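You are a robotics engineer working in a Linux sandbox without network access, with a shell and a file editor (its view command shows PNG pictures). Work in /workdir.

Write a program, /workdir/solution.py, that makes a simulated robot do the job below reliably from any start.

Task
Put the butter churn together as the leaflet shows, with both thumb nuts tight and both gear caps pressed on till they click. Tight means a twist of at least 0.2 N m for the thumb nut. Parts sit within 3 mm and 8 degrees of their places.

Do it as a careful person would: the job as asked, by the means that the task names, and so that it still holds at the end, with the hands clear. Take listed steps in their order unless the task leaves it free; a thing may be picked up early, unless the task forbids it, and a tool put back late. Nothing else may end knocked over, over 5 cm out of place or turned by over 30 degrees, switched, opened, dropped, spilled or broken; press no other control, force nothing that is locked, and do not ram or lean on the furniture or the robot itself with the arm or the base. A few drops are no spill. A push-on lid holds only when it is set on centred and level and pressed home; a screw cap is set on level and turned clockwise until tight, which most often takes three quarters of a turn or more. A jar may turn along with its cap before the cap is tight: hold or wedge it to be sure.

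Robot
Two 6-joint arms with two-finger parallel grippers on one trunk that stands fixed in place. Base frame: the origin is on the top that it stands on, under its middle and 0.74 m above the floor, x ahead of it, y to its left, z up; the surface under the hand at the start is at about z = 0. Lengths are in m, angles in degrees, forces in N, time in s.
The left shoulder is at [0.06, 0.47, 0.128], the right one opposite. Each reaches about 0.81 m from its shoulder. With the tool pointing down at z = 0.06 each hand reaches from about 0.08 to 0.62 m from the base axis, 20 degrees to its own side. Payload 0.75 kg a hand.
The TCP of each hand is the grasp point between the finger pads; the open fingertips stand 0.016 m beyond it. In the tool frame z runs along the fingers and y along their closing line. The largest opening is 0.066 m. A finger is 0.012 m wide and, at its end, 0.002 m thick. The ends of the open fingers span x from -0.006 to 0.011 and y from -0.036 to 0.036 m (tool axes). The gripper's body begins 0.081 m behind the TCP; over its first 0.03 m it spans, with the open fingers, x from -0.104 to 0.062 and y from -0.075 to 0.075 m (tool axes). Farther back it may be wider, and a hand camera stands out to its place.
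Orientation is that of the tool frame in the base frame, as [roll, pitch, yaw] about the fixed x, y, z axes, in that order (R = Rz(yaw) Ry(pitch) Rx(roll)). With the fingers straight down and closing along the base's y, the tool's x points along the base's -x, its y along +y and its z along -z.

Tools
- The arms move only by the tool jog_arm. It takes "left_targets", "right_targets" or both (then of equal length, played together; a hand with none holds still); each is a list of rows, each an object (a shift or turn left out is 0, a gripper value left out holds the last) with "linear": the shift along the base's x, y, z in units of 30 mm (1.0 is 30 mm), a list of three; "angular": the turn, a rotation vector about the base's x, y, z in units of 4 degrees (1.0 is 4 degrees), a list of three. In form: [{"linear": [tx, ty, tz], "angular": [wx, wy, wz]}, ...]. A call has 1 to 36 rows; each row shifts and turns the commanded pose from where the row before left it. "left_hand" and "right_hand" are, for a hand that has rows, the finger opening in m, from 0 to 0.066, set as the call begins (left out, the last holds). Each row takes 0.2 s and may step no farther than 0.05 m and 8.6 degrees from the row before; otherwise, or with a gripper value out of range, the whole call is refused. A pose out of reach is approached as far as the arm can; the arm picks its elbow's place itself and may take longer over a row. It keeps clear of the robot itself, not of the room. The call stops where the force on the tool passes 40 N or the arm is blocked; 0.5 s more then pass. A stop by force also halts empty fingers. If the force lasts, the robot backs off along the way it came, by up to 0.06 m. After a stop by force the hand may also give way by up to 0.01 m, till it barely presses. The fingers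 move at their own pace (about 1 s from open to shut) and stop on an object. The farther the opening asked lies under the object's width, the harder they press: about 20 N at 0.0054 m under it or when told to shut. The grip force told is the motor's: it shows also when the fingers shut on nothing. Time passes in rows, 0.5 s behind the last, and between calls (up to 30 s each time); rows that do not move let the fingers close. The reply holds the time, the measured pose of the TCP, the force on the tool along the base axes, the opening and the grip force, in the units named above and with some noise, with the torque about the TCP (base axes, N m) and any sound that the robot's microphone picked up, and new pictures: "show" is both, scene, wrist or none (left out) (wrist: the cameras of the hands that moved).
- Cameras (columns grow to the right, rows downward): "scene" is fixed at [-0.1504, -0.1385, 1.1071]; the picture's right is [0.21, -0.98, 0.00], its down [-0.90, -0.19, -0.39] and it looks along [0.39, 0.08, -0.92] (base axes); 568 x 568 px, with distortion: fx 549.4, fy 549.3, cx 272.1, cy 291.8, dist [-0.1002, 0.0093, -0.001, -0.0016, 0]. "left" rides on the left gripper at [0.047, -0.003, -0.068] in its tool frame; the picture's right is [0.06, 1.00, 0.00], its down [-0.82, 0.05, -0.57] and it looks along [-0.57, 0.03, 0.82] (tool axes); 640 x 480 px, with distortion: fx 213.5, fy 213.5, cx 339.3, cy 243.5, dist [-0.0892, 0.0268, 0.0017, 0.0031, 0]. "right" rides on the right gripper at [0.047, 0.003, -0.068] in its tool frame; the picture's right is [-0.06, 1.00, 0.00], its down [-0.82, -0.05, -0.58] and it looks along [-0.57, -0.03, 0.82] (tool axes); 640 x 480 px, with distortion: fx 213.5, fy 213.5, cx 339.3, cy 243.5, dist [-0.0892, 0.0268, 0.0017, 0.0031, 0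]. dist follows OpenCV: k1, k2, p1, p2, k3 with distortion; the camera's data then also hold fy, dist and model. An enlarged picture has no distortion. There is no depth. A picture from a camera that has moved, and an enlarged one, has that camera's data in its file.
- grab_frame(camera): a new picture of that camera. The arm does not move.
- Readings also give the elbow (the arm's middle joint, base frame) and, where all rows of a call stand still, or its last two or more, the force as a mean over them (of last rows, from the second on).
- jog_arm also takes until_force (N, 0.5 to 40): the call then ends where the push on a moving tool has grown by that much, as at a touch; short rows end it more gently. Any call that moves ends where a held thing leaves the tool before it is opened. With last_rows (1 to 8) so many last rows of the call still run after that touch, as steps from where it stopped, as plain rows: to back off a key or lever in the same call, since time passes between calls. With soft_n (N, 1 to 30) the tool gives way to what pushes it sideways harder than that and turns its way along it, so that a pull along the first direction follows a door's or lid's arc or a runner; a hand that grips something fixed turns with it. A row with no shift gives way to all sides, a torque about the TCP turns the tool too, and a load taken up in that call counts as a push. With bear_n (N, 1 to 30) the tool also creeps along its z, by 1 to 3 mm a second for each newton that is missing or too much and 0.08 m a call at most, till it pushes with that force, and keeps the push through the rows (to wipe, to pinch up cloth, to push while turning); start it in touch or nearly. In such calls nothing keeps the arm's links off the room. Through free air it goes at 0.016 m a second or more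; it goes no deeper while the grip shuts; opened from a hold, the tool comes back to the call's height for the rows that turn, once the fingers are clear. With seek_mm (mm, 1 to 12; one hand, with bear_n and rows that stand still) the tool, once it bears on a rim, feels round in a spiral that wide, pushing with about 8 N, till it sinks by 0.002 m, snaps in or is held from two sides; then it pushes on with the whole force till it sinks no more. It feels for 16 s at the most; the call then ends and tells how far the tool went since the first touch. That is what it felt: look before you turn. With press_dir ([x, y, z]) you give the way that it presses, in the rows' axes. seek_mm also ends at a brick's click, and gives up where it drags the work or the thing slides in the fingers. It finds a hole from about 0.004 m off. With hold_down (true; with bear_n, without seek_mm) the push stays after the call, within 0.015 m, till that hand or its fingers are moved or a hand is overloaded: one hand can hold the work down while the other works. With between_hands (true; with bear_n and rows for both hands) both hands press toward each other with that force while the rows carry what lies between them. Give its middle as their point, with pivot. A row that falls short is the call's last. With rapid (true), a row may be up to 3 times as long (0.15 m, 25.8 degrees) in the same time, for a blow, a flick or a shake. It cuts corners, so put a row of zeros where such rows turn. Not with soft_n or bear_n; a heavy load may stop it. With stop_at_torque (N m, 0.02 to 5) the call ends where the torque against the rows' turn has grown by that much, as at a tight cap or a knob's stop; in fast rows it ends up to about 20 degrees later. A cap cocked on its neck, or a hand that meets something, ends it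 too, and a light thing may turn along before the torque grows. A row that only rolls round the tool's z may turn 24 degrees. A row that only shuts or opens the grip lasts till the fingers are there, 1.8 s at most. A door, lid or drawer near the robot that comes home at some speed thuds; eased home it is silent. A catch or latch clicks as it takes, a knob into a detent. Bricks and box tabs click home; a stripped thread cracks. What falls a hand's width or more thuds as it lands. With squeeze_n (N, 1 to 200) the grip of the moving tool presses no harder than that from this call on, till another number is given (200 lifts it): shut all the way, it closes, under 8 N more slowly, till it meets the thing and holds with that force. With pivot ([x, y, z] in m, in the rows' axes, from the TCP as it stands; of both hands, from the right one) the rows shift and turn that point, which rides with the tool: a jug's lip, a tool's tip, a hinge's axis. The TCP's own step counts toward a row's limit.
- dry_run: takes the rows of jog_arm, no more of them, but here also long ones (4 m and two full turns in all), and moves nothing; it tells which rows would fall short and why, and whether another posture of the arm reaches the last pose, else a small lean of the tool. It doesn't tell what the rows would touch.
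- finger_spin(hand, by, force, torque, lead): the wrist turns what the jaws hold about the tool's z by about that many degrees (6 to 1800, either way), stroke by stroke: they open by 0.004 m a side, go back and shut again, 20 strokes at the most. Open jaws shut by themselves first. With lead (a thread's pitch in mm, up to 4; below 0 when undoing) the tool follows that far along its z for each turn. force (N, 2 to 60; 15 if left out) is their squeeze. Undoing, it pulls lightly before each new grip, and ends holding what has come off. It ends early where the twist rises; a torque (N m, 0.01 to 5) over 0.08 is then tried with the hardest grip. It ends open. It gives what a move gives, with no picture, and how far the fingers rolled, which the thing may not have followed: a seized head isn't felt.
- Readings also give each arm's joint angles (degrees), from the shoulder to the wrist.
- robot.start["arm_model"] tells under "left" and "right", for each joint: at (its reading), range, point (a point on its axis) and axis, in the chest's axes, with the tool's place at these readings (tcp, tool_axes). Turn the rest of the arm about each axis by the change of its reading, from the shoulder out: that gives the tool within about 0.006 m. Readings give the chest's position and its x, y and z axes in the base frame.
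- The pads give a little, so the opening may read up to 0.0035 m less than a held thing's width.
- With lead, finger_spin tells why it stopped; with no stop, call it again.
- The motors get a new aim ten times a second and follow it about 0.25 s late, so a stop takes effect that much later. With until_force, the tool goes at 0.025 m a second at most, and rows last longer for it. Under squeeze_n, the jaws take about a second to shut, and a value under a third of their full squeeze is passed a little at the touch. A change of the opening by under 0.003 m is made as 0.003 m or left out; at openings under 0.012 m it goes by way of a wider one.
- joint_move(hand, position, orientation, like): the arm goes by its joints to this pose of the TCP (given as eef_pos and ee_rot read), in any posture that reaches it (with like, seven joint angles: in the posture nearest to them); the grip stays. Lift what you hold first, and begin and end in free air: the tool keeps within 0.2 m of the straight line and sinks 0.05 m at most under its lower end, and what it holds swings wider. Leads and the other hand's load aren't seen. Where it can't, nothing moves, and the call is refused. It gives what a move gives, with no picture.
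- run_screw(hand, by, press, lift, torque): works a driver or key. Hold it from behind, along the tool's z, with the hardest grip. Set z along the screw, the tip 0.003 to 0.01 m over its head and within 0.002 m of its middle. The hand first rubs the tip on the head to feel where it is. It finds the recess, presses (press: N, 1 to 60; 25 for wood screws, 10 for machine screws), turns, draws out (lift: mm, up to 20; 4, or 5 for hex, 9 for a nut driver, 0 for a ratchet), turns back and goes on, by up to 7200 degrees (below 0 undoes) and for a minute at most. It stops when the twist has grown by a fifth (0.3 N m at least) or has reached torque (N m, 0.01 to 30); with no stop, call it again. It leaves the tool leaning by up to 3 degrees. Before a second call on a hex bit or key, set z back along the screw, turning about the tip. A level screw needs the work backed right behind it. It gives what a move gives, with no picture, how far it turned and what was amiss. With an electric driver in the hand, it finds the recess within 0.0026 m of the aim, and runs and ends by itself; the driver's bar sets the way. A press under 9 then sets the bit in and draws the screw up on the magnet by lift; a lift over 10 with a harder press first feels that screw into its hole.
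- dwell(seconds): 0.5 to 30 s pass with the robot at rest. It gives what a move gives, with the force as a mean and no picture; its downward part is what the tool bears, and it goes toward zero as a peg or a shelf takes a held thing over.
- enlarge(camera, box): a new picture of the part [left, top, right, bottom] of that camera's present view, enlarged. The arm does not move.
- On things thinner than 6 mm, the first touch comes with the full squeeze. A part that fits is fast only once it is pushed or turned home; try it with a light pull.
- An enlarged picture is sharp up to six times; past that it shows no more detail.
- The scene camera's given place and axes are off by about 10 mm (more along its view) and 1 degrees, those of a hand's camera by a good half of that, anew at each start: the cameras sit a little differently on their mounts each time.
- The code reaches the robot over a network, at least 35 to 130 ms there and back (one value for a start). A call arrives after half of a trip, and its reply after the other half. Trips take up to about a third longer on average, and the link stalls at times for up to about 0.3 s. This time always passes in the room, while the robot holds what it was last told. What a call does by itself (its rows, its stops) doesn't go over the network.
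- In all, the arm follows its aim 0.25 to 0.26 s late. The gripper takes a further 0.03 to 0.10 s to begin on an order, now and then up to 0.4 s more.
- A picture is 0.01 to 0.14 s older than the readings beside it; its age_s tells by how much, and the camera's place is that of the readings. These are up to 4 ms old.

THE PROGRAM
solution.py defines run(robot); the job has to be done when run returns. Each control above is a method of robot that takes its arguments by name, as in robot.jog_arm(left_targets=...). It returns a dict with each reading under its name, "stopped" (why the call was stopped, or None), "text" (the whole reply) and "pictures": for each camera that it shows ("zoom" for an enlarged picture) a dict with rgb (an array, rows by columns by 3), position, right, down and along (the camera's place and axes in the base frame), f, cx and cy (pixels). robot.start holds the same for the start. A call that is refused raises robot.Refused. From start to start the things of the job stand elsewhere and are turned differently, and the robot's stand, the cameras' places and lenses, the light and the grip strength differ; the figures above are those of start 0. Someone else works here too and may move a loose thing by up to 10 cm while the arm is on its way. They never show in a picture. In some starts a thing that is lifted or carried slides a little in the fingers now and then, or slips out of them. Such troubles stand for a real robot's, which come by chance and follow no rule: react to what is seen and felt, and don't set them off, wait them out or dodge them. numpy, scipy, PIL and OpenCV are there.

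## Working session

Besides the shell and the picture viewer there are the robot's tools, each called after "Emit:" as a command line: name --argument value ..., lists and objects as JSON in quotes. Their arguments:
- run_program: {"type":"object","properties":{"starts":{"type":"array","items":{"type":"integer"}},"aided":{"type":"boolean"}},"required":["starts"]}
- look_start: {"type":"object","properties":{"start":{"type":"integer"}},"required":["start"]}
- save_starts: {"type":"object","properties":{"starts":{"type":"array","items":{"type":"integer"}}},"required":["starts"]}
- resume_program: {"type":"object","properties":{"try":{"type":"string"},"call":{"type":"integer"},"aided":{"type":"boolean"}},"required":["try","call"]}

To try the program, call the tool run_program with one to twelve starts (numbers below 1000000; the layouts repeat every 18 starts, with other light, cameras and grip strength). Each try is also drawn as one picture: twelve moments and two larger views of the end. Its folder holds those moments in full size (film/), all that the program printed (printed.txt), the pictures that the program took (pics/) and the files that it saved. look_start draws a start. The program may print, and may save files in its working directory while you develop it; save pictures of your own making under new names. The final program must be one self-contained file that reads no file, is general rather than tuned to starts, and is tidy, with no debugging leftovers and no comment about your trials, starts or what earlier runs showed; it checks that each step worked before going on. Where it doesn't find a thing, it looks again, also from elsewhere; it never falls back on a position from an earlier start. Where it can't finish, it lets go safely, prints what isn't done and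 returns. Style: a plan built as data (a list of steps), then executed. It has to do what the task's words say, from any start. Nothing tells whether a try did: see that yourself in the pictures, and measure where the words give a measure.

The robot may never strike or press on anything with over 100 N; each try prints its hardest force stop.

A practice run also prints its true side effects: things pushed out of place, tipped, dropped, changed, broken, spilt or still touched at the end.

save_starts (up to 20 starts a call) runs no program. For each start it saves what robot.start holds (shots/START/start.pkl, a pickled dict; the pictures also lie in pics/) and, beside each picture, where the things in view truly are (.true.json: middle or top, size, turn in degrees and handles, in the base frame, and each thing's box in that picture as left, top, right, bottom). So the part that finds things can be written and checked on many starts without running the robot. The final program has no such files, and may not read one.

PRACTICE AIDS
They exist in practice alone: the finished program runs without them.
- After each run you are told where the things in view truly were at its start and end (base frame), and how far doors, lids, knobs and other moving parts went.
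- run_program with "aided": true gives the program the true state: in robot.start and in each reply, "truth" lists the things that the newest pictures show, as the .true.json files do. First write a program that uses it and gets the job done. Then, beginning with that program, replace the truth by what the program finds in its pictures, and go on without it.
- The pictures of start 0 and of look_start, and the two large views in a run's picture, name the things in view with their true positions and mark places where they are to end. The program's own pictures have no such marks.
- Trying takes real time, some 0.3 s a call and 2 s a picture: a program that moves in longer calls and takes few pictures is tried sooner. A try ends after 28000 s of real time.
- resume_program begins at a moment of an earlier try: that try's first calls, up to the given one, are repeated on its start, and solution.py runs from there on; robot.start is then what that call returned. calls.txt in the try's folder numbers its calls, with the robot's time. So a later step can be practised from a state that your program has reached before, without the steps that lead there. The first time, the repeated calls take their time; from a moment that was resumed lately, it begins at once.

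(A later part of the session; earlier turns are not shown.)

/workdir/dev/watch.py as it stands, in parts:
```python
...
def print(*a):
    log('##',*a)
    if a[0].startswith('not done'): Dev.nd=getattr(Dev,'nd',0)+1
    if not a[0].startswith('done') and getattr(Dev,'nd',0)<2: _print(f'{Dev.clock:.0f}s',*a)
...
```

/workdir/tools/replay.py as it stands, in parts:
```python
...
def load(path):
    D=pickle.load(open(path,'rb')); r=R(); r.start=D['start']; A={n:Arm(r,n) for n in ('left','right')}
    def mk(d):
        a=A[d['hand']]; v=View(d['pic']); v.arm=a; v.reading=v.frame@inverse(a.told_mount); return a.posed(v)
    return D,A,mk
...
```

View /workdir/start0/pics/000_scene.png

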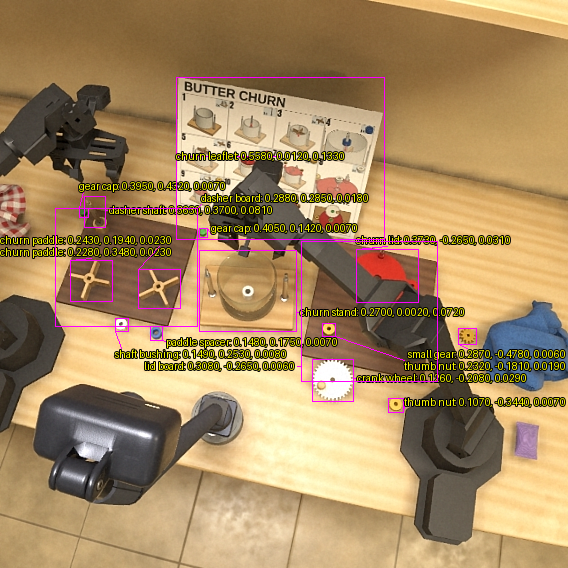

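```bash
cd /workdir; grep -v "stops so far" runs/020_start0/log.txt | sed -n '/STEP 6/,/STEP 7/p' | cut -c1-260
```

```text
[529 600s] STEP 6 tighten the left thumb nut
[536 619s]   fit churn churn s=0.44 n=921 d= [-1.5 -1.4 -0.4  0.1 -0.3 -0.2] at [272.9   2.2  -1.2] yaw -81 tilt 0.3
[536 619s]   fit fitted thumb nut s=0.72 n=194 d= [-0.4 -0.5  7.3  0.  -0.4 -0. ] at [260.4  79.3 132.5] yaw 25 tilt 0.4
[536 619s]   INSPECT thumb nut height 7.3 miss [-0.2 -0.6  7.3] TRUE [256.  79. 139.] foot 132 yaw -125 tilt 0 TRUE [269.   2.  72.] foot 0 yaw -81 tilt 0
[542 627s]   approach 12.0 in 5: off [ 0.1  0.5 13. ] F [-0.6 -0.4  1. ] rot [ 0.2 -0.   0.1] open 38.0
[545 629s]   sink 1.0 True in 3: off [-0.5 -0.6 -0.6] F [0.3 0.  0.5] rot [-0.   0.3 -0.1] open 38.0 behind 0.0
[548 632s]   fit pinch_nut thumb nut s=0.70 n=98 d= [-0.7 -1.6 -0.1  0.  -0.1  0.2] at [260.5  77.5 132.4] yaw 25 tilt 0.1
[556 639s]   settle in 8: off [-0.6 -0.2  2.8] F [-0.8  2.2 -1.3] rot [-0.4  0.   0.2] open 38.0
[562 653s]   stroke 0.01 friction 0.02 spin 172 F [-1.4  3.8  8.2] open 25.0 20.3 [-0.0, 0.02, 0.03, 0.03] TRUE [256.  79. 138.] foot 131 yaw -89 tilt 0
[565 658s]   fit pinch_nut thumb nut s=0.69 n=97 d= [ 0.1  0.3 -1.1  0.1 -0.1 -8.9] at [260.4  77.9 131.2] yaw 16 tilt 0.2
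[568 661s]   settle in 3: off [ 0.2 -0.3  0.5] F [ 1.2 -2.7  0.6] rot [-0.3 -0.2  0.2] open 38.0
[574 674s]   stroke 0.00 friction 0.04 spin 172 F [-1.   3.4  0.3] open 25.0 19.4 [0.06, 0.02, 0.03, 0.06] TRUE [259.  85. 137.] foot 130 yaw -52 tilt 0
[577 679s]   fit pinch_nut thumb nut s=0.70 n=98 d= [ 4.   4.1 -1.  -0.  -0.1  6.8] at [263.1  82.9 130.2] yaw 23 tilt 0.3
[579 681s]   settle in 2: off [-0.3 -0.7  0.5] F [ 2.2 -3.5 -0.4] rot [0.1 0.  0.3] open 38.0
[585 695s]   stroke 0.02 friction 0.02 spin 171 F [ 2.5 -3.7  0.8] open 25.0 19.9 [0.01, 0.04, 0.05, 0.03] TRUE [258.  86. 136.] foot 129 yaw -17 tilt 0
[588 700s]   fit pinch_nut thumb nut s=0.69 n=98 d= [-0.6  1.3 -1.  -0.1 -0.1 -9.8] at [262.   83.9 129.2] yaw 13 tilt 0.4
[590 701s]   settle in 2: off [-0.3  0.4  0.1] F [ 0.7 -2.6 -0.3] rot [0.1 0.  0.5] open 38.0
[596 715s]   stroke 0.03 friction 0.04 spin 171 F [-1.6  5.4  3.1] open 25.1 20.0 [0.07, 0.01, 0.08, 0.06] TRUE [258.  89. 135.] foot 128 yaw 20 tilt 0
[599 720s]   fit pinch_nut thumb nut s=0.68 n=98 d= [ 0.7  3.8 -0.8  0.  -0.  -8. ] at [261.9  87.7 128.5] yaw 5 tilt 0.5
[602 722s]   settle in 3: off [ 0.1 -0.3  0.3] F [ 1.7 -3.8  0.1] rot [-0.2  0.  -0.2] open 38.2
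[608 736s]   stroke 0.00 friction 0.04 spin 172 F [-0.7 -2.  -0.4] open 25.0 19.8 [0.05, 0.03, 0.05, 0.03] TRUE [257.  91. 135.] foot 128 yaw 55 tilt 0
[611 741s]   fit pinch_nut thumb nut s=0.65 n=98 d= [-0.9  1.9 -0.9 -0.1 -0.   4.8] at [260.9  89.6 127.6] yaw 10 tilt 0.5
[614 744s]   settle in 3: off [-0.8  0.  -0.1] F [ 1.9 -3.8  0.6] rot [-0.1 -0.   0.1] open 38.0
[620 757s]   stroke 0.00 friction 0.03 spin 171 F [ 1.  -2.4  1.4] open 25.0 20.0 [0.03, 0.02, 0.0, 0.05] TRUE [255.  92. 134.] foot 127 yaw 91 tilt 0
[623 762s]   fit pinch_nut thumb nut s=0.68 n=97 d= [-1.6  1.3 -0.6  0.1 -0.1 -9.1] at [259.   90.6 127. ] yaw 1 tilt 0.6
[625 764s]   settle in 2: off [0.4 0.1 0.3] F [ 1.7 -2.8  0.4] rot [-0.2 -0.1  0.7] open 38.0
[629 774s]   >> jog_arm stopped in row 25 (left hand): the torque grew by the amount asked; the commanded pose is now the measured one stopped in row 25 (left hand): the torque grew by the amount asked; the commanded pose is now the measured one
[637 784s]   stroke 0.01 friction 0.03 spin 105 F [ 1.6  0.3 -0.3] open 25.1 19.8 [0.04, 0.02, -0.08, 0.21, 0.24, 0.25, 0.19, 0.17, -0.0, 0.09] TRUE [253.  93. 133.] foot 126 yaw -146 tilt 0
[640 788s]   fit pinch_nut thumb nut s=0.64 n=98 d= [-2.2  1.2 -0.9 -0.   0.1  3.1] at [256.8  91.8 126. ] yaw 4 tilt 0.4
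[642 790s]   settle in 2: off [ 0.1  0.2 -0.5] F [ 0.8 -4.   0.9] rot [0.1 0.2 0.5] open 38.2
[646 795s]   >> jog_arm stopped in row 2 (left hand): the torque grew by the amount asked; the commanded pose is now the measured one stopped in row 2 (left hand): the torque grew by the amount asked; the commanded pose is now the measured one
[656 807s]   stroke 0.07 friction 0.03 spin -122 F [-0.7 -3.6 -0.7] open 23.4 21.1 [0.02, 0.05, -0.07, 0.22, 0.22, 0.05, 0.1, 0.13, 0.21, 0.23, 0.07, 0.15] TRUE [253.  96. 133.] foot 126 yaw -150 tilt 0
[659 809s]   fit pinch_nut thumb nut s=0.63 n=98 d= [ 0.3  2.4  0.2 -0.1 -0.  11.2] at [257.   94.2 126.2] yaw 15 tilt 0.5
[665 814s]   settle in 6: off [-0.1  0.4 -0.6] F [ 0.8 -1.8 -0.3] rot [-0.   0.1 -0.1] open 38.4
[669 820s]   >> jog_arm stopped in row 2 (left hand): the torque grew by the amount asked; the commanded pose is now the measured one stopped in row 2 (left hand): the torque grew by the amount asked; the commanded pose is now the measured one
[677 829s]   stroke 0.14 friction 0.04 spin -132 F [-0.4 -2.7  0.3] open 24.8 20.0 [0.02, 0.06, -0.07, 0.25, 0.27, 0.27, 0.23, 0.1, 0.15, 0.2] TRUE [253.  97. 133.] foot 126 yaw -152 tilt 0
[680 832s]   fit pinch_nut thumb nut s=0.62 n=98 d= [ 0.4  0.5 -0.2 -0.1 -0.1 -1.8] at [257.2  94.8 126. ] yaw 13 tilt 0.5
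[681 832s]   settle in 1: off [-0.2  0.6  0. ] F [-1.3  1.5 -0.2] rot [ 0.2 -0.   0.6] open 38.8
[685 838s]   >> jog_arm stopped in row 3 (left hand): the torque grew by the amount asked; the commanded pose is now the measured one stopped in row 3 (left hand): the torque grew by the amount asked; the commanded pose is now the measured one
[693 847s]   stroke 0.16 friction 0.04 spin -131 F [-1.2 -3.2 -0.2] open 24.2 20.2 [0.03, 0.04, -0.07, 0.25, 0.23, 0.22, 0.14, 0.15, 0.16, 0.22] TRUE [253.  98. 133.] foot 126 yaw -153 tilt 0
[696 850s]   fit pinch_nut thumb nut s=0.64 n=98 d= [ 0.   1.2  0.3  0.1 -0.  -1.5] at [257.   96.  126.2] yaw 12 tilt 0.6
[697 850s]   settle in 1: off [-0.4 -0.6 -0.2] F [-0.2  0.7 -0.5] rot [0.3 0.2 0.4] open 38.2
[701 856s]   >> jog_arm stopped in row 3 (left hand): the torque grew by the amount asked; the commanded pose is now the measured one stopped in row 3 (left hand): the torque grew by the amount asked; the commanded pose is now the measured one
[712 869s]   stroke 0.18 friction 0.02 spin -117 F [-2.5 -2.8  0.6] open 23.4 20.0 [0.04, 0.0, -0.07, 0.18, 0.15, -0.01, 0.1, 0.13, 0.22, 0.18, 0.15, 0.21, 0.19] TRUE [253.  98. 133.] foot 126 yaw -154 tilt 0
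[715 871s]   fit pinch_nut thumb nut s=0.62 n=98 d= [ 0.1  0.3 -0.3  0.  -0.  -1.3] at [257.   96.3 126. ] yaw 10 tilt 0.6
[715 871s]   settle in 0: off [-0.4  0.7  0.1] F [-1.3  2.5  0.2] rot [0.6 0.6 0. ] open 38.4
[719 877s]   >> jog_arm stopped in row 3 (left hand): the torque grew by the amount asked; the commanded pose is now the measured one stopped in row 3 (left hand): the torque grew by the amount asked; the commanded pose is now the measured one
[727 886s]   stroke 0.14 friction 0.04 spin -129 F [-1.  -3.4 -0.2] open 24.6 19.7 [0.03, 0.05, -0.1, 0.33, 0.27, 0.26, 0.23, 0.1, 0.16, 0.19] TRUE [253.  98. 133.] foot 126 yaw -156 tilt 0
[730 888s]   fit pinch_nut thumb nut s=0.64 n=98 d= [ 0.3  0.4  0.2  0.  -0.  -1.1] at [257.2  96.8 126.2] yaw 9 tilt 0.6
[730 888s]   settle in 0: off [0.1 0.6 0.4] F [-0.1  1.2  0.7] rot [ 0.8  0.3 -0. ] open 38.6
[734 894s]   >> jog_arm stopped in row 3 (left hand): the torque grew by the amount asked; the commanded pose is now the measured one stopped in row 3 (left hand): the torque grew by the amount asked; the commanded pose is now the measured one
[742 904s]   stroke 0.13 friction 0.04 spin -128 F [ 0.  -3.4 -0.4] open 24.5 20.1 [0.04, 0.04, -0.09, 0.23, 0.23, 0.27, 0.02, 0.06, 0.13, 0.21] TRUE [253.  99. 133.] foot 126 yaw -157 tilt 0
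[745 906s]   fit pinch_nut thumb nut s=0.65 n=98 d= [-0.   0.5  0.1  0.  -0.  -0.9] at [257.1  97.2 126.3] yaw 8 tilt 0.7
[745 906s]   settle in 0: off [-0.4  0.1  0.5] F [-0.5  0.7 -0.5] rot [ 1.1  0.3 -0. ] open 38.5
[749 911s]   >> jog_arm stopped in row 3 (left hand): the torque grew by the amount asked; the commanded pose is now the measured one stopped in row 3 (left hand): the torque grew by the amount asked; the commanded pose is now the measured one
[757 921s]   stroke 0.08 friction 0.06 spin -127 F [ 1.  -3.   0.1] open 24.6 19.8 [0.04, 0.08, -0.12, 0.28, 0.24, 0.24, 0.21, 0.08, 0.11, 0.17] TRUE [253.  99. 133.] foot 126 yaw -157 tilt 0
[760 923s]   fit pinch_nut thumb nut s=0.65 n=98 d= [ 0.1  0.1 -0.1 -0.  -0.  -0.9] at [257.2  97.3 126.2] yaw 8 tilt 0.7
[760 923s]   settle in 0: off [-0.3  0.4  0.6] F [ 0.3 -1.   0.5] rot [ 1.2  0.1 -0. ] open 38.6
[764 928s]   >> jog_arm stopped in row 3 (left hand): the torque grew by the amount asked; the commanded pose is now the measured one stopped in row 3 (left hand): the torque grew by the amount asked; the commanded pose is now the measured one
[767 932s]   stroke 0.31 friction 0.03 spin -146 F [0.2 0.3 0.6] open 25.6 20.0 [0.03, 0.02, -0.13, 0.37, 0.31] TRUE [253.  99. 133.] foot 126 yaw -158 tilt 0
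[774 938s]   fit churn churn s=0.49 n=802 d= [-0.7 -1.4 -0.7  0.1 -0.1 -0.8] at [268.1  20.7  -1.9] yaw -82 tilt 0.1
[774 938s]   fit fitted thumb nut s=0.65 n=187 d= [-0.1 -0.4  1.1  0.2 -0.9  0.2] at [257.   97.6 125.8] yaw 7 tilt 0.9
[774 938s]   INSPECT thumb nut height 1.1 miss [-0.1 -0.5  1.1] TRUE [253.  99. 133.] foot 126 yaw -158 tilt 0 TRUE [263.  22.  72.] foot 0 yaw -83 tilt 0
[774 938s] CHECKPOINT 6 call 774
[774 938s] ## done: tighten the left thumb nut
[774 938s] STEP 7 set the other thumb nut onto the right post
```

```bash
cd /workdir && ls runs; grep -l "finger_spin" runs/*/log.txt runs/*/calls.txt 2>/dev/null; for f in $(grep -l "finger_spin" runs/*/log.txt); do echo == $f; grep -n -B2 -A4 "finger_spin" $f | cut -c1-300 | head -50; done; ls runs/020_start0 | head -30
```

```text
002_start0
003_start0
004_start0
004_start1
004_start2
005_start0
005_start3
006_start0
007_start2
008_start0
008_start12
008_start8
009_start0
009_start1
009_start10
009_start12
009_start14
009_start2
009_start3
009_start4
009_start7
010_start12
010_start5
011_start12
011_start5
012_start12
013_start12
014_start12
015_start12
016_start12
017_start12
018_start12
019_start0
019_start1
019_start12
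019_start14
019_start2
019_start3
019_start4
019_start7
020_start0
020_start1
020_start12
020_start14
020_start2
020_start4
runs/014_start12/log.txt
runs/015_start12/log.txt
runs/016_start12/log.txt
runs/014_start12/calls.txt
runs/015_start12/calls.txt
runs/016_start12/calls.txt
runs/017_start12/calls.txt
runs/018_start12/calls.txt
== runs/014_start12/log.txt
29-[476 346s] sink 0.0 False in 3: off [ 0.4  0.3 19.3] F [ 1.7  1.  10. ] rot [ 0.1 -0.3  0. ] open 25.3 behind 3.6
30-[478 347s] CHECKPOINT touch call 478
31:[479 370s]   >> finger_spin the grip shut on nothing heard: thud | fingers rolled: 220.0 | strokes: 2 | stopped: the grip shut on nothing
32-[479 370s] spun off [-0.7  1.  18.1] F [-0.2  0.1  0.6] rot [  1.5  -1.5 -39.4] open 0.0
33:[481 372s]   >> finger_spin the jaws are shut, and hold nothing fingers rolled: 0.0 | strokes: 0 | stopped: the jaws are shut, and hold nothing
34-[481 372s] spun off [-0.8  0.9 18. ] F [0.  0.2 0.9] rot [  1.5  -1.5 -39.4] open 0.0
35:[483 374s]   >> finger_spin the jaws are shut, and hold nothing fingers rolled: 0.0 | strokes: 0 | stopped: the jaws are shut, and hold nothing
36-[483 374s] spun off [-0.8  0.8 17.8] F [ 0.3  0.3 -0.6] rot [  1.4  -1.4 -39.4] open 0.0
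37:[485 376s]   >> finger_spin the jaws are shut, and hold nothing fingers rolled: 0.0 | strokes: 0 | stopped: the jaws are shut, and hold nothing
38-[485 376s] spun off [-0.8  0.7 17.6] F [ 0.7  1.  -0.3] rot [  1.3  -1.4 -39.4] open 0.0
39:[487 378s]   >> finger_spin the jaws are shut, and hold nothing fingers rolled: 0.0 | strokes: 0 | stopped: the jaws are shut, and hold nothing
40-[487 378s] spun off [-0.9  0.7 17.5] F [-0.6  1.   0. ] rot [  1.3  -1.4 -39.4] open 0.0
41:[489 380s]   >> finger_spin the jaws are shut, and hold nothing fingers rolled: 0.0 | strokes: 0 | stopped: the jaws are shut, and hold nothing
42-[489 380s] spun off [-1.   0.7 17.2] F [ 0.8  0.1 -1. ] rot [  1.3  -1.4 -39.4] open 0.0
== runs/015_start12/log.txt
32-[345 352s] turn off [0.2 2.4 5.6] F [1.  4.2 1.4] rot [   5.7   -0.6 -127.2] open 25.3
33-[346 352s] CHECKPOINT turned call 346
34:[348 403s]   >> finger_spin None fingers rolled: 720.0 | strokes: 5
35-[348 403s] spun off [-0.8 -2.   1.1] F [-0.7 -1.1 -1. ] rot [   4.    -2.8 -125.4] open 40.3
36-[349 403s] CHECKPOINT spun0 call 349
37:[350 465s]   >> finger_spin None fingers rolled: 550.0 | strokes: 4
38-[350 465s] spun off [-1.6 -2.5  1.6] F [-0.7 -0.5 -1. ] rot [   5.    -2.3 -134.4] open 65.4
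39-[351 465s] CHECKPOINT spun1 call 351
40:[352 530s]   >> finger_spin it turns too hard, or the strokes slip, at about 0.26 N m fingers rolled: 582.0 | strokes: 6 | stopped: it turns too hard, or the strokes slip, at about 0.26 N m
41-[352 530s] spun off [-1.  -4.7 -2.9] F [ 0.7 -0.2 -0.4] rot [-2.6 -4.2  5.9] open 60.0
42-[353 530s] CHECKPOINT spun2 call 353
== runs/016_start12/log.txt
34-[476 663s] sink -1.5 False in 10: off [0.4 0.7 6.3] F [-1.2  1.8 11.1] rot [-0.3 -0.3  0.1] open 24.9 behind 5.0
35-[477 665s] rolled off [1.8 0.  6.1] F [0.7 1.4 4.4] rot [ -0.2  -0.  -98.6] open 24.9
36:[479 736s]   >> finger_spin None fingers rolled: 770.0 | strokes: 5
37-[479 736s] spun off [ 1.6  0.9 -2.8] F [ 0.5  0.3 -0.1] rot [  -0.8    1.5 -149.7] open 65.5
38:[480 804s]   >> finger_spin None fingers rolled: 540.0 | strokes: 4
39-[480 804s] spun off [-0.9  2.3 -2.6] F [ 0.5 -0.5  0.8] rot [  -0.6    1.7 -151.9] open 65.5
40:[481 871s]   >> finger_spin None fingers rolled: 540.0 | strokes: 4
41-[481 871s] spun off [ 1.3  1.3 -1.2] F [-0.5  1.1  0.2] rot [   0.1    1.1 -153.1] open 65.9
42:[482 930s]   >> finger_spin the twist at the wrist rose to the torque asked for fingers rolled: 237.0 | strokes: 4 | stopped: the twist at the wrist rose to the torque asked for
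43-[482 930s] spun off [ 0.1 -3.   0.5] F [0.7 0.1 0.2] rot [  0.4   1.7 -26.3] open 65.5
44-[489 936s] fit churn churn s=0.41 n=759 d= [-2.13 -0.53  1.7  -0.12 -0.12  0.48] at [277.5   8.3   2.1] tilt 0.2 0.6s
45-[489 936s] fit fitted thumb nut s=0.60 n=185 d= [-0.04 -0.48 -1.25  0.13  0.03  1.58] at [279.2  86.7 127.4] tilt 0.1 0.4s
46-[489 936s] INSPECT 0.60163380730745 [-0.04 -0.48 -1.25  0.13  0.03  1.58]
calls.txt
chart1.png
chart2.png
dbg
film
film.png
log.txt
pics
printed.txt
solution.py
state_0.pkl
state_1.pkl
state_2.pkl
state_3.pkl
state_4.pkl
state_5.pkl
state_6.pkl
state_7.pkl
survey1.pkl
survey2.pkl
```

```bash
cd /workdir && grep -v "stops so far" runs/020_start4/log.txt | sed -n '/STEP 6/,$p' | grep -v "fit \|settle\|>>" | cut -c1-240 | head -50
```

```text
[757 823s] STEP 6 tighten the left thumb nut
[762 834s]   approach 12.0 in 4: off [ 0.6  0.1 12.2] F [2.  4.3 1.1] rot [-0.1 -0.  -0.2] open 38.4
[765 836s]   sink 1.0 True in 3: off [-0.2 -1.  -0.2] F [2.7 4.7 0.2] rot [-0.  -0.1 -0.1] open 38.4 behind 0.6
[778 857s]   stroke 0.00 friction 0.04 spin 171 F [-3.7 -1.1  1.5] open 25.1 22.4 [0.03, 0.05, 0.05, 0.04] TRUE [302. -60. 138.] foot 131 yaw -8 tilt 0
[795 882s]   stroke -0.01 friction 0.05 spin 172 F [-0.5  0.3  5.6] open 25.1 22.0 [0.05, 0.04, 0.03, 0.04] TRUE [303. -60. 137.] foot 130 yaw 135 tilt 0
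[807 906s]   stroke 0.04 friction 0.02 spin 171 F [-1.8 -0.3  0.4] open 25.1 22.1 [0.01, 0.03, 0.07, 0.05] TRUE [293. -57. 137.] foot 130 yaw 173 tilt 0
[819 927s]   stroke 0.01 friction 0.04 spin 171 F [-1.8  1.3 -1. ] open 26.0 21.5 [0.04, 0.05, 0.03, 0.08] TRUE [285. -56. 136.] foot 129 yaw -102 tilt 0
[831 948s]   stroke 0.04 friction 0.02 spin 172 F [-1.8  1.5 -1.4] open 26.0 21.9 [0.01, 0.0, 0.03, 0.09] TRUE [277. -56. 135.] foot 128 yaw -58 tilt 0
[843 969s]   stroke 0.02 friction 0.02 spin 171 F [-2.4  0.2 -0.7] open 25.1 21.9 [0.04, 0.0, 0.04, 0.04] TRUE [269. -56. 134.] foot 127 yaw -38 tilt 0
[855 990s]   stroke 0.03 friction 0.03 spin 171 F [-2.5 -0.8  1. ] open 26.0 21.9 [0.02, 0.04, 0.06, 0.05] TRUE [260. -55. 133.] foot 126 yaw 8 tilt 0
[872 1013s]   stroke 0.19 friction 0.02 spin -44 F [ 1.4  2.9 -1.9] open 26.0 22.1 [0.03, 0.01, -0.1, 0.2, 0.22, 0.27, 0.33, 0.26, 0.24, 0.18] TRUE [257. -56. 133.] foot 126 yaw -58 tilt 0
[893 1035s] ## setback (tighten the left thumb nut): the right arm was stopped: stopped in row 3 (right hand): the held thing left the tool; the commanded pose is now the measured one
[895 1038s] STEP 6 tighten the left thumb nut
[901 1046s] ## setback (tighten the left thumb nut): the stand is not where it was
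[931 1085s]   calib 0.85 [array([ 0.3, -0.2, -0.2, -0.4, -2.1,  1.6]), array([ 0.5, -0.1, -0.2, -1. , -3.5,  1.7])] 2s
[931 1085s]   things stand [ 278. -135.   71.] | shaft [ 278. -135.   91.] | lid [ 278. -134.  138.] | pacer [ 277. -135.   79.] | b nut [256. -61. 134.] | addle [ 277. -135.   97.] | addle [ 278. -134.   60.] | wheel [ 288. -307.   38.] | 
[931 1085s] STEP 6 tighten the left thumb nut
[937 1109s]   INSPECT thumb nut height 0.7 miss [ 0.2 -0.3  0.7] TRUE [244. -60. 133.] foot 126 yaw -55 tilt 0 TRUE [ 267. -134.   72.] foot 0 yaw -73 tilt 0
[945 1118s]   approach 12.0 in 7: off [ 1.2 -0.9 12. ] F [1.9 4.1 0.6] rot [ 0.2  0.1 -0.4] open 37.9
[948 1120s]   sink 1.0 True in 3: off [ 0.1 -0.6  1.1] F [1.9 2.7 1.1] rot [ 0.5 -0.2 -0.3] open 37.9 behind 3.0
[972 1146s]   stroke 0.29 friction 0.02 spin -128 F [0.8 0.  0.1] open 25.2 22.2 [0.04, 0.01, -0.07, 0.28, 0.04, 0.06, 0.11, 0.01, 0.03, -0.04, 0.19, 0.16, 0.11, 0.12, 0.03, 0.16, 0.29, 0.34] TRUE [244. -60. 133.] foot 126 yaw -56 tilt 0
[989 1164s]   stroke 0.01 friction 0.03 spin -134 F [-2.2 -1.9  1.8] open 25.1 22.2 [0.02, 0.03, 0.1, 0.25, 0.21, 0.2, 0.14, 0.08, -0.07, 0.14] TRUE [244. -60. 133.] foot 126 yaw -57 tilt 0
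[1012 1188s]   stroke 0.00 friction 0.03 spin -92 F [-0.1 -1.2 -0.5] open 0.0 17.1 [0.02, 0.03, -0.03, 0.02, 0.03, 0.02, 0.02, 0.03, 0.03, 0.02] TRUE [231. -62. 133.] foot 126 yaw -52 tilt 0
[1015 1191s] ## setback (tighten the left thumb nut): the thumb nut is not to be seen between the fingers
[1018 1201s] ## not done: tighten the left thumb nut
[1018 1201s] ## not done: set the other thumb nut onto the right post
[1018 1201s] ## not done: tighten the right thumb nut
[1018 1201s] ## not done: slide the bushing into the lid
[1018 1201s] ## not done: set the crank wheel onto the lid's axle
[1018 1201s] ## not done: set the small gear onto the shaft
[1018 1201s] ## not done: set a gear cap onto the shaft
[1018 1201s] ## not done: press the shaft's cap home
[1018 1201s] ## not done: set the other gear cap onto the axle
[1018 1201s] ## not done: press the axle's cap home
```

```bash
cd /workdir && grep -v "stops so far" runs/020_start12/log.txt | sed -n '/STEP 4/,$p' | cut -c1-330 | head -50; head -5 runs/020_start12/calls.txt | cut -c1-300
```

```text
[369 424s] STEP 4 set the lid onto the posts
[369 424s]   WAY lid [ 359. -213.   34.] right cost 7.2 jaws 38 pick az -28 slant 1 slack 38 | end az 150 slant 0 slack 18 at [272.   9. 120.] 0.1s
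[375 438s]   loose lid s=0.56 n=767 d= [ 0.8 -0.2 -1.3  0.2  0.6 -0.2] mid [ 359.7 -211.7   32.3] yaw 92 tilt 0  TRUE [ 354. -211.   31.] foot 12 yaw 92 tilt 0 [lid:0.56 lid:0.56 lid:0.56] 1.9s
[375 438s]   WAY lid [ 360. -212.   32.] right cost 7.3 jaws 38 pick az -28 slant 0 slack 37 | end az 150 slant 0 slack 18 at [272.   9. 120.] 0.1s
[382 447s]   approach 25.4 in 6: off [-0.  -0.2 25.3] F [-0.3 -0.2  1.2] rot [-0.1 -0.1 -0. ] open 38.0
[387 451s]   sink -0.2 True in 5: off [ 0.1 -0.1 -1.3] F [0.3 0.7 0.5] rot [0.2 0.  0. ] open 38.0 behind 0.0
[390 454s]   load lid s=0.59 n=186 d= [-0.8  0.7  0.3  0.7 -1.  -0.8] mid [ 358.9 -212.9   32.5] yaw 91 tilt 1 open 20.9 grip 24.6 TRUE [ 353. -212.   31.] foot 12 yaw 91 tilt 0 [lid:0.59] 0.1s
[392 457s]   >> jog_arm stopped in row 4 (right hand): the held thing left the tool; the commanded pose is now the measured one stopped in row 4 (right hand): the held thing left the tool; the commanded pose is now the measured one
[392 457s] ## setback (set the lid onto the posts): a part slipped out of the right hand
[424 495s]   calib 0.88 [array([ 1.1, -0. , -0.3, -2.6, -0.6,  0.2]), array([ 0.8,  0.6, -1. , -2.2, -0.8, -3.3])] 2s
[424 495s]   fit find_stand churn s=0.45 n=1676 d= [ 4.  -1.7 -0.5 -0.1 -0.  -0.2] at [272.2   8.8  -0.5] yaw -90 tilt 0.0
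[424 495s]   things stand [272.   9.  72.] | pacer [273.   9.  80.] | shaft [272.   9.  92.] | addle [272.   9.  61.] | addle [272.   9.  97.] | lid [ 371. -213.   34.] | wheel [ 115. -164.   25.] | r cap [382. 303.  20.] | r cap [381.  54.   6.] | shing [163.  93.   8.] | b nut [ 261. -317.   20.] |  gear [ 333. -474.    6.] | 
[424 495s] STEP 4 set the lid onto the posts
[424 495s]   WAY lid [ 371. -213.   34.] right cost 8.7 jaws 38 pick az 3 slant 11 slack 40 | end az -180 slant 10 slack 16 at [272.   9. 119.] 0.1s
[429 521s]   loose lid s=0.57 n=529 d= [ 0.9 -1.  -2.4 -1.4 -0.1 -0.1] mid [ 371.4 -212.    31.8] yaw 93 tilt 2  TRUE [ 366. -211.   31.] foot 12 yaw 92 tilt 0 [lid:0.57 lid:0.57 lid:0.57] 1.5s
[429 521s]   WAY lid [ 371. -212.   32.] right cost 8.7 jaws 38 pick az 3 slant 12 slack 39 | end az -180 slant 10 slack 16 at [272.   9. 119.] 0.1s
[437 529s]   approach 22.3 in 7: off [-1.1  0.9 22.2] F [-0.6  0.   1.5] rot [-0.1  0.2  0.2] open 38.0
[441 532s]   sink -0.2 True in 4: off [-0.4  0.4 -0.8] F [0.6 0.1 1.3] rot [ 0.2 -0.1  0.2] open 38.0 behind 0.6
[444 535s]   load lid s=0.55 n=249 d= [ 0.5 -0.6  0.9  0.6 -0.3 -0.5] mid [ 371.5 -212.4   31.9] yaw 92 tilt 2 open 21.1 grip 24.5 TRUE [ 365. -212.   31.] foot 12 yaw 92 tilt 0 [lid:0.55] 0.1s
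[446 542s]   >> jog_arm None right hand out of reach, approached as far as the arm can: row 28 (row 28: joint 5 at its end (1 is at the shoulder); short by 0.006 m and 4.0 degrees)
[446 542s] ## setback (set the lid onto the posts): the right arm did not get where it was going
[449 551s]   load lid s=0.56 n=248 d= [ 0.2 -0.3 -1.1 -1.  -0.6 -0.1] mid [ 361.8 -219.3   85.4] yaw 93 tilt 4 open 21.1 grip 24.8 TRUE [ 355. -218.   84.] foot 60 yaw 93 tilt 3 [lid:0.56] 0.1s
[454 555s]   approach 24.0 in 5: off [-0.5 -0.3 23.7] F [-0.7  0.5 -0.3] rot [-0.2  0.1  0.2] open 21.1
[458 558s]   sink 6.0 True in 4: off [ 1.4 -1.1  5.8] F [ 1.2  0.  -1. ] rot [-0.  -0.2 -0.2] open 21.1 behind 1.3
[461 560s]   sink -8.0 False in 3: off [ 1.5 -0.9 -0.7] F [-1.3 -0.3  5.9] rot [ 0.1 -0.4 -0.3] open 21.1 behind 3.3
[464 563s] STEP 4 set the lid onto the posts
[464 563s]   WAY lid [ 373. -213.   31.] right cost 9.3 jaws 38 pick az 32 slant 3 slack 37 | end az -150 slant 0 slack 19 at [272.   9. 119.] 0.1s
[469 571s]   loose lid s=0.52 n=765 d= [-0.7  1.2  1.7  2.3  0.1  0.1] mid [ 372.6 -213.3   32.5] yaw 92 tilt 0  TRUE [ 367. -212.   31.] foot 12 yaw 92 tilt 0 [lid:0.52 lid:0.52 lid:0.52 lid:0.52 lid:0.52] 3.6s
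[469 571s]   WAY lid [ 373. -213.   33.] right cost 10.0 jaws 38 pick az 32 slant 0 slack 36 | end az -150 slant 0 slack 19 at [272.   9. 119.] 0.1s
[474 580s]   approach 25.5 in 4: off [ 0.1  0.3 26.5] F [ 0.8 -0.1  1. ] rot [ 0.  -0.2  0.1] open 38.0
[479 584s]   sink -0.2 True in 5: off [-0.4  0.5 -0.3] F [0.4 0.5 1.1] rot [ 0.  -0.1  0.3] open 38.0 behind 1.1
[482 586s]   load lid s=0.52 n=193 d= [2.3 0.1 1.4 0.6 0.7 0.2] mid [ 372.5 -212.1   33.2] yaw 93 tilt 1 open 21.1 grip 25.1 TRUE [ 366. -211.   31.] foot 12 yaw 93 tilt 0 [lid:0.52] 0.1s
[484 594s]   >> jog_arm None right hand out of reach, approached as far as the arm can: row 26 (row 26: joint 5 at its end (1 is at the shoulder); short by 0.012 m and 7.0 degrees)
[484 594s] ## setback (set the lid onto the posts): the right arm did not get where it was going
[487 600s]   load lid s=0.54 n=195 d= [-0.1 -0.2 -0.8 -0.6 -0.8  0. ] mid [ 367.8 -216.1   89.4] yaw 93 tilt 2 open 21.1 grip 24.5 TRUE [ 361. -215.   87.] foot 65 yaw 93 tilt 2 [lid:0.54] 0.1s
[491 603s]   approach 24.0 in 4: off [ 0.4 -0.2 25.1] F [0. 0. 0.] rot [-0.1  0.1  0.2] open 21.1
[495 606s]   sink 6.0 True in 4: off [-0.5 -0.4  5. ] F [-0.6  0.3 -0.3] rot [0.  0.  0.1] open 21.1 behind 0.0
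[498 609s]   sink -8.0 False in 3: off [-0.7 -0.4 -0.1] F [-1.2 -0.4 10.2] rot [ 0.2 -0.   0.1] open 21.1 behind 3.3
[502 616s] ## not done: set the lid onto the posts
[502 616s] ## not done: set a thumb nut onto the left post
[502 616s] ## not done: tighten the left thumb nut
[502 616s] ## not done: set the other thumb nut onto the right post
[502 616s] ## not done: tighten the right thumb nut
[502 616s] ## not done: slide the bushing into the lid
[502 616s] ## not done: set the crank wheel onto the lid's axle
[502 616s] ## not done: set the small gear onto the shaft
[502 616s] ## not done: set a gear cap onto the shaft
[502 616s] ## not done: press the shaft's cap home
[502 616s] ## not done: set the other gear cap onto the axle
[502 616s] ## not done: press the axle's cap home
1 3.4 s jog_arm
2 7.8 s jog_arm
3 7.8 s enlarge
4 9.3 s jog_arm
5 9.3 s grab_frame
```

```bash
cd /workdir && grep -v "stops so far" runs/020_start0/log.txt | grep -n "out of reach\|fall short\|fell short" | cut -c1-400; grep -v "stops so far" runs/020_start0/log.txt | sed -n '/STEP 7/,/STEP 8/p' | cut -c1-260 | head -70
```

```text
19:[86 122s]   >> jog_arm None left hand out of reach, approached as far as the arm can: row 8 (row 8: joint 5 at its end (1 is at the shoulder); short by 0.006 m and 0.0 degrees)
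84:[379 438s]   >> jog_arm None left hand out of reach, approached as far as the arm can: row 11 (row 11: the arm is stretched; short by 0.006 m and 0.0 degrees)
203:[849 966s]   >> jog_arm None right hand out of reach, approached as far as the arm can: row 1 (row 1: the arm would meet the robot's body; short by 0.006 m and 0.0 degrees)
204:[850 967s]   >> jog_arm None right hand out of reach, approached as far as the arm can: row 1 (row 1: the arm would meet the robot's body; short by 0.005 m and 0.0 degrees)
[774 938s] STEP 7 set the other thumb nut onto the right post
[817 938s]   WAY thumb nut [ 111. -346.    6.] right cost 13.3 jaws 42 pick az 66 slant 10 slack 24 | end az 68 slant 10 slack 19 at [279. -56. 125.] 1.2s
[824 956s]   loose thumb nut s=0.68 n=196 d= [-0.2  2.1  1.2  1.2  2.4 16.8] mid [ 110.5 -343.7    7.4] yaw 23 tilt 0  TRUE [ 107. -344.    7.] foot 0 yaw 23 tilt 0 [ nut:0.67  nut:0.67  nut:0.68 gear:0.12 gear:0.13 hing:0.28 hing:0.29] 1.2s
[844 956s]   WAY thumb nut [ 110. -344.    7.] right cost 11.0 jaws 42 pick az 68 slant 0 slack 18 | end az 68 slant 0 slack 26 at [279. -56. 125.] 1.0s
[848 965s]   approach 16.0 in 3: off [-0.3  0.6 17.5] F [2.  0.9 0.5] rot [-0.  -0.1  0.2] open 43.0
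[849 966s]   >> jog_arm None right hand out of reach, approached as far as the arm can: row 1 (row 1: the arm would meet the robot's body; short by 0.006 m and 0.0 degrees)
[850 967s]   >> jog_arm None right hand out of reach, approached as far as the arm can: row 1 (row 1: the arm would meet the robot's body; short by 0.005 m and 0.0 degrees)
[850 967s]   sink -0.2 False in 2: off [-0.3  0.5 16.8] F [-0.2  0.   0.9] rot [-0.1 -0.1  0.2] open 43.0 behind 9.7
[850 967s] ## setback (set the other thumb nut onto the right post): the fingers met something beside the thumb nut
[852 969s] STEP 7 set the other thumb nut onto the right post
[916 969s]   WAY thumb nut [ 110. -344.    7.] right cost 13.9 jaws 42 pick az 38 slant 20 slack 29 | end az -37 slant 20 slack 28 at [279. -56. 125.] 1.4s
[922 983s]   loose thumb nut s=0.70 n=194 d= [ 0.3  0.3  0.3  0.3 -0.  30. ] mid [ 110.8 -343.5    7.7] yaw 23 tilt 0  TRUE [ 107. -344.    7.] foot 0 yaw 23 tilt 0 [ nut:0.70  nut:0.70  nut:0.70 gear:0.14 gear:0.14 hing:0.29 hing:0.29] 1.2s
[995 983s]   WAY thumb nut [ 111. -344.    8.] right cost 14.8 jaws 42 pick az 98 slant 20 slack 29 | end az -37 slant 20 slack 28 at [279. -56. 125.] 1.4s
[999 998s]   approach 16.0 in 3: off [ 0.6  0.8 16.3] F [0.4 0.3 1.5] rot [ 0.2  0.1 -0.1] open 43.0
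[1002 1001s]   sink -0.2 True in 3: off [-0.8  0.1 -1.2] F [-0.1  1.6  4.8] rot [ 0.2 -0.1  0.2] open 43.0 behind 0.0
[1005 1003s]   load thumb nut s=0.77 n=113 d= [-1.   0.5  1.1  0.9  0.1  1.9] mid [ 108.5 -344.1    8.2] yaw -6 tilt 1 open 25.2 grip 20.0 TRUE [ 105. -345.    7.] foot 0 yaw 25 tilt 0 [ nut:0.77] 0.1s
[1008 1012s]   load thumb nut s=0.86 n=113 d= [ 0.   0.1  0.   0.1 -0.1 -0. ] mid [279.3 -55.6 171.7] yaw 173 tilt 2 open 25.1 grip 19.8 TRUE [273. -55. 170.] foot 163 yaw -157 tilt 2 [ nut:0.86] 0.1s
[1012 1015s]   fit churn churn s=0.41 n=538 d= [-0.2 -1.4  0.6 -0.1 -0.  -0.2] at [266.7  20.7  -1.3] yaw -82 tilt 0.1
[1014 1018s]   load thumb nut s=0.84 n=114 d= [ 0.1  0.1 -0.   0.4 -0.4  0. ] mid [279.  -58.  178.3] yaw 174 tilt 1 open 25.1 grip 20.2 TRUE [273. -57. 177.] foot 170 yaw -156 tilt 1 [ nut:0.84] 0.1s
[1021 1024s]   approach 23.0 in 7: off [-0.7  0.  23.3] F [-1.  -1.3  1.4] rot [-0.1  0.1 -0.2] open 25.1
[1028 1029s]   sink -1.5 False in 7: off [0.4 0.3 8.3] F [-0.6 -4.4 10. ] rot [ 0.3 -0.1 -0.4] open 25.1 behind 4.7
[1036 1036s]   fit churn churn s=0.46 n=665 d= [ 0.3  1.2  1.9 -0.1 -0.  -0.9] at [267.9  20.6   0.6] yaw -83 tilt 0.1
[1036 1036s]   fit fitted thumb nut s=0.72 n=194 d= [-0.6  0.5  6.3  0.5  0.1  1.1] at [278.  -57.3 133.5] yaw 173 tilt 0.5
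[1036 1036s]   INSPECT thumb nut height 6.3 miss [ 0.5 -0.6  6.3] TRUE [272. -56. 139.] foot 132 yaw -157 tilt 0 TRUE [263.  22.  72.] foot 0 yaw -83 tilt 0
[1036 1036s] CHECKPOINT 7 call 1036
[1036 1036s] ## done: set the other thumb nut onto the right post
[1036 1036s] STEP 8 tighten the right thumb nut
```

```bash
cd /workdir && for r in 017 018; do echo == $r; cut -c1-200 runs/${r}_start12/log.txt | head -45; done; python3 -c "
import pickle
s=pickle.load(open('shots/0/start.pkl','rb'))
print(s['arm_model']['right'])
print(s.keys())"
```

```text
== 017
== 018
[354 530s] nut -122.0 [0.268, -0.072, 0.133] lid -93.0 spin 5.1 twist 0.00 F [ 0.7 -0.2 -0.4] open 60.0
[355 530s] fit run thumb nut s=0.65 n=97 d= [ 3.23  0.93  1.   -0.36  0.53 -1.31] at [272.8 -73.4 128.5] tilt 0.6 0.1s
[355 530s] nut in tool [-3.1   0.53 14.94]
[359 534s] off [ 0.3 -0.7 -0.4] F [-1.9 -2.3 -0.5] rot [-0.2 -0.  -0. ] open 60.0
[367 541s] free [-0.01 -0.02 -0.   -0.02 -0.05 -0.04] nut -122.0 [0.268, -0.072, 0.133] lid -93.0 spin -74.7 twist -0.04 F [-0.7 -2.8 -0.6] open 60.0
[369 543s] nut -122.0 [0.268, -0.072, 0.133] lid -93.0 spin -74.8 twist 0.01 F [-1.5 -4.   2. ] open 25.3
[372 545s] [-0.09 -0.06] nut -131.0 [0.268, -0.072, 0.133] lid -93.0 spin -64.9 twist -0.06 F [-1.4 -3.8 -0.6] open 25.3
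[375 546s] [-0.08 -0.04] nut -141.0 [0.268, -0.072, 0.133] lid -93.0 spin -54.7 twist -0.04 F [-2.8 -4.4  4.5] open 25.3
[378 548s] [-0.08 -0.06] nut -151.0 [0.268, -0.072, 0.133] lid -93.0 spin -44.5 twist -0.06 F [-2.6 -4.7  3.2] open 25.3
[381 550s] [-0.08 -0.08] nut -160.0 [0.268, -0.072, 0.133] lid -93.0 spin -34.5 twist -0.08 F [-3.7 -6.2  0.8] open 25.1
[384 552s] [-0.07 -0.06] nut -170.0 [0.268, -0.072, 0.133] lid -93.0 spin -24.2 twist -0.06 F [-3.9 -6.6  0.4] open 25.1
[387 553s] [-0.06 -0.1 ] nut -179.0 [0.268, -0.072, 0.133] lid -93.0 spin -14.1 twist -0.10 F [-2.6 -4.9  0. ] open 25.1
[390 555s] [-0.07 -0.1 ] nut 172.0 [0.268, -0.072, 0.133] lid -93.0 spin -4.0 twist -0.10 F [-3.2 -6.7 -1.3] open 25.1
[393 556s] [-0.04 -0.1 ] nut 163.0 [0.268, -0.071, 0.133] lid -93.0 spin 6.2 twist -0.10 F [-3.4 -4.7 -0.1] open 25.1
[396 558s] [-0.06 -0.07] nut 153.0 [0.268, -0.071, 0.133] lid -93.0 spin 16.5 twist -0.07 F [-4.2 -6.  -0.5] open 25.1
[399 560s] [-0.07 -0.11] nut 144.0 [0.268, -0.071, 0.133] lid -93.0 spin 26.4 twist -0.11 F [-2.9 -3.6  0.3] open 25.1
[402 562s] [-0.1  -0.08] nut 134.0 [0.268, -0.071, 0.133] lid -93.0 spin 36.9 twist -0.08 F [-2.  -3.1  0.6] open 25.1
[405 563s] [-0.09 -0.11] nut 124.0 [0.268, -0.071, 0.133] lid -93.0 spin 46.9 twist -0.11 F [-2.8 -3.7 -0.3] open 25.1
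[408 565s] [-0.1 -0.1] nut 115.0 [0.268, -0.071, 0.133] lid -93.0 spin 56.8 twist -0.10 F [-2.1 -1.1 -1.3] open 25.3
[411 566s] [-0.17 -0.2 ] nut 107.0 [0.268, -0.071, 0.133] lid -93.0 spin 67.1 twist -0.20 F [-1.4 -2.4  0.4] open 25.3
[414 568s] [-0.24 -0.26] nut 100.0 [0.268, -0.071, 0.133] lid -93.0 spin 77.0 twist -0.26 F [-1.6 -2.9  0.1] open 25.3
[417 570s] [-0.37 -0.31] nut 97.0 [0.268, -0.071, 0.133] lid -93.0 spin 86.9 twist -0.31 F [-2.5 -1.6 -0.5] open 25.5
[421 572s] [0.12 0.14 0.18] nut 97.0 [0.268, -0.071, 0.133] lid -93.0 spin 79.3 twist 0.18 F [-1.7 -0.7 -0.1] open 25.1
[425 574s] [0.22 0.28 0.2 ] nut 101.0 [0.268, -0.071, 0.133] lid -93.0 spin 70.3 twist 0.20 F [-3.1 -2.7 -0.6] open 25.3
[429 577s] [0.21 0.18 0.18] nut 110.0 [0.268, -0.071, 0.133] lid -93.0 spin 61.3 twist 0.18 F [-3.2 -3.4  1.7] open 25.3
[433 579s] [0.15 0.13 0.13] nut 120.0 [0.268, -0.071, 0.133] lid -93.0 spin 51.6 twist 0.13 F [-2.2 -2.1  3.5] open 25.3
{'at': [63.24, 35.64, 0.0, 37.0, 0.11, 108.69, 62.71], 'range': [[-175.0, 175.0], [-104.0, 70.0], [0.0, 0.0], [2.0, 178.0], [-175.0, 175.0], [-105.0, 126.0], [-175.0, 175.0]], 'point': [[0.06, -0.47, -0.048], [0.06, -0.47, 0.0], [0.06, -0.47, 0.0], [0.1605, -0.2707, 0.2091], [0.2464, -0.1003, 0.2688], [0.2894, -0.015, 0.2987], [0.2882, -0.0171, 0.194]], 'axis': [[0.0, 0.0, 1.0], [-0.8929, 0.4503, 0.0], [0.0, 0.0, 0.0], [-0.8929, 0.4503, 0.0], [0.4297, 0.8522, 0.2984], [-0.8932, 0.4498, 0.0018], [-0.0121, -0.0199, -0.9997]], 'slides': [False, False, False, False, False, False, False], 'tcp': [0.2871, -0.019, 0.099], 'tool_axes': [[-0.9999, -0.0089, 0.0114], [-0.0092, 0.9998, -0.0198], [-0.0113, -0.0199, -0.9997]]}
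dict_keys(['stopped', 'text', 'clock', 'left_eef_pos', 'left_ee_rot', 'left_wrist_force', 'left_wrist_torque', 'left_opening', 'left_grip_force', 'left_joint angles', 'left_elbow', 'right_eef_pos', 'right_ee_rot', 'right_wrist_force', 'right_wrist_torque', 'right_opening', 'right_grip_force', 'right_joint angles', 'right_elbow', 'chest position', 'chest axes', 'pictures', 'arm_model'])
```

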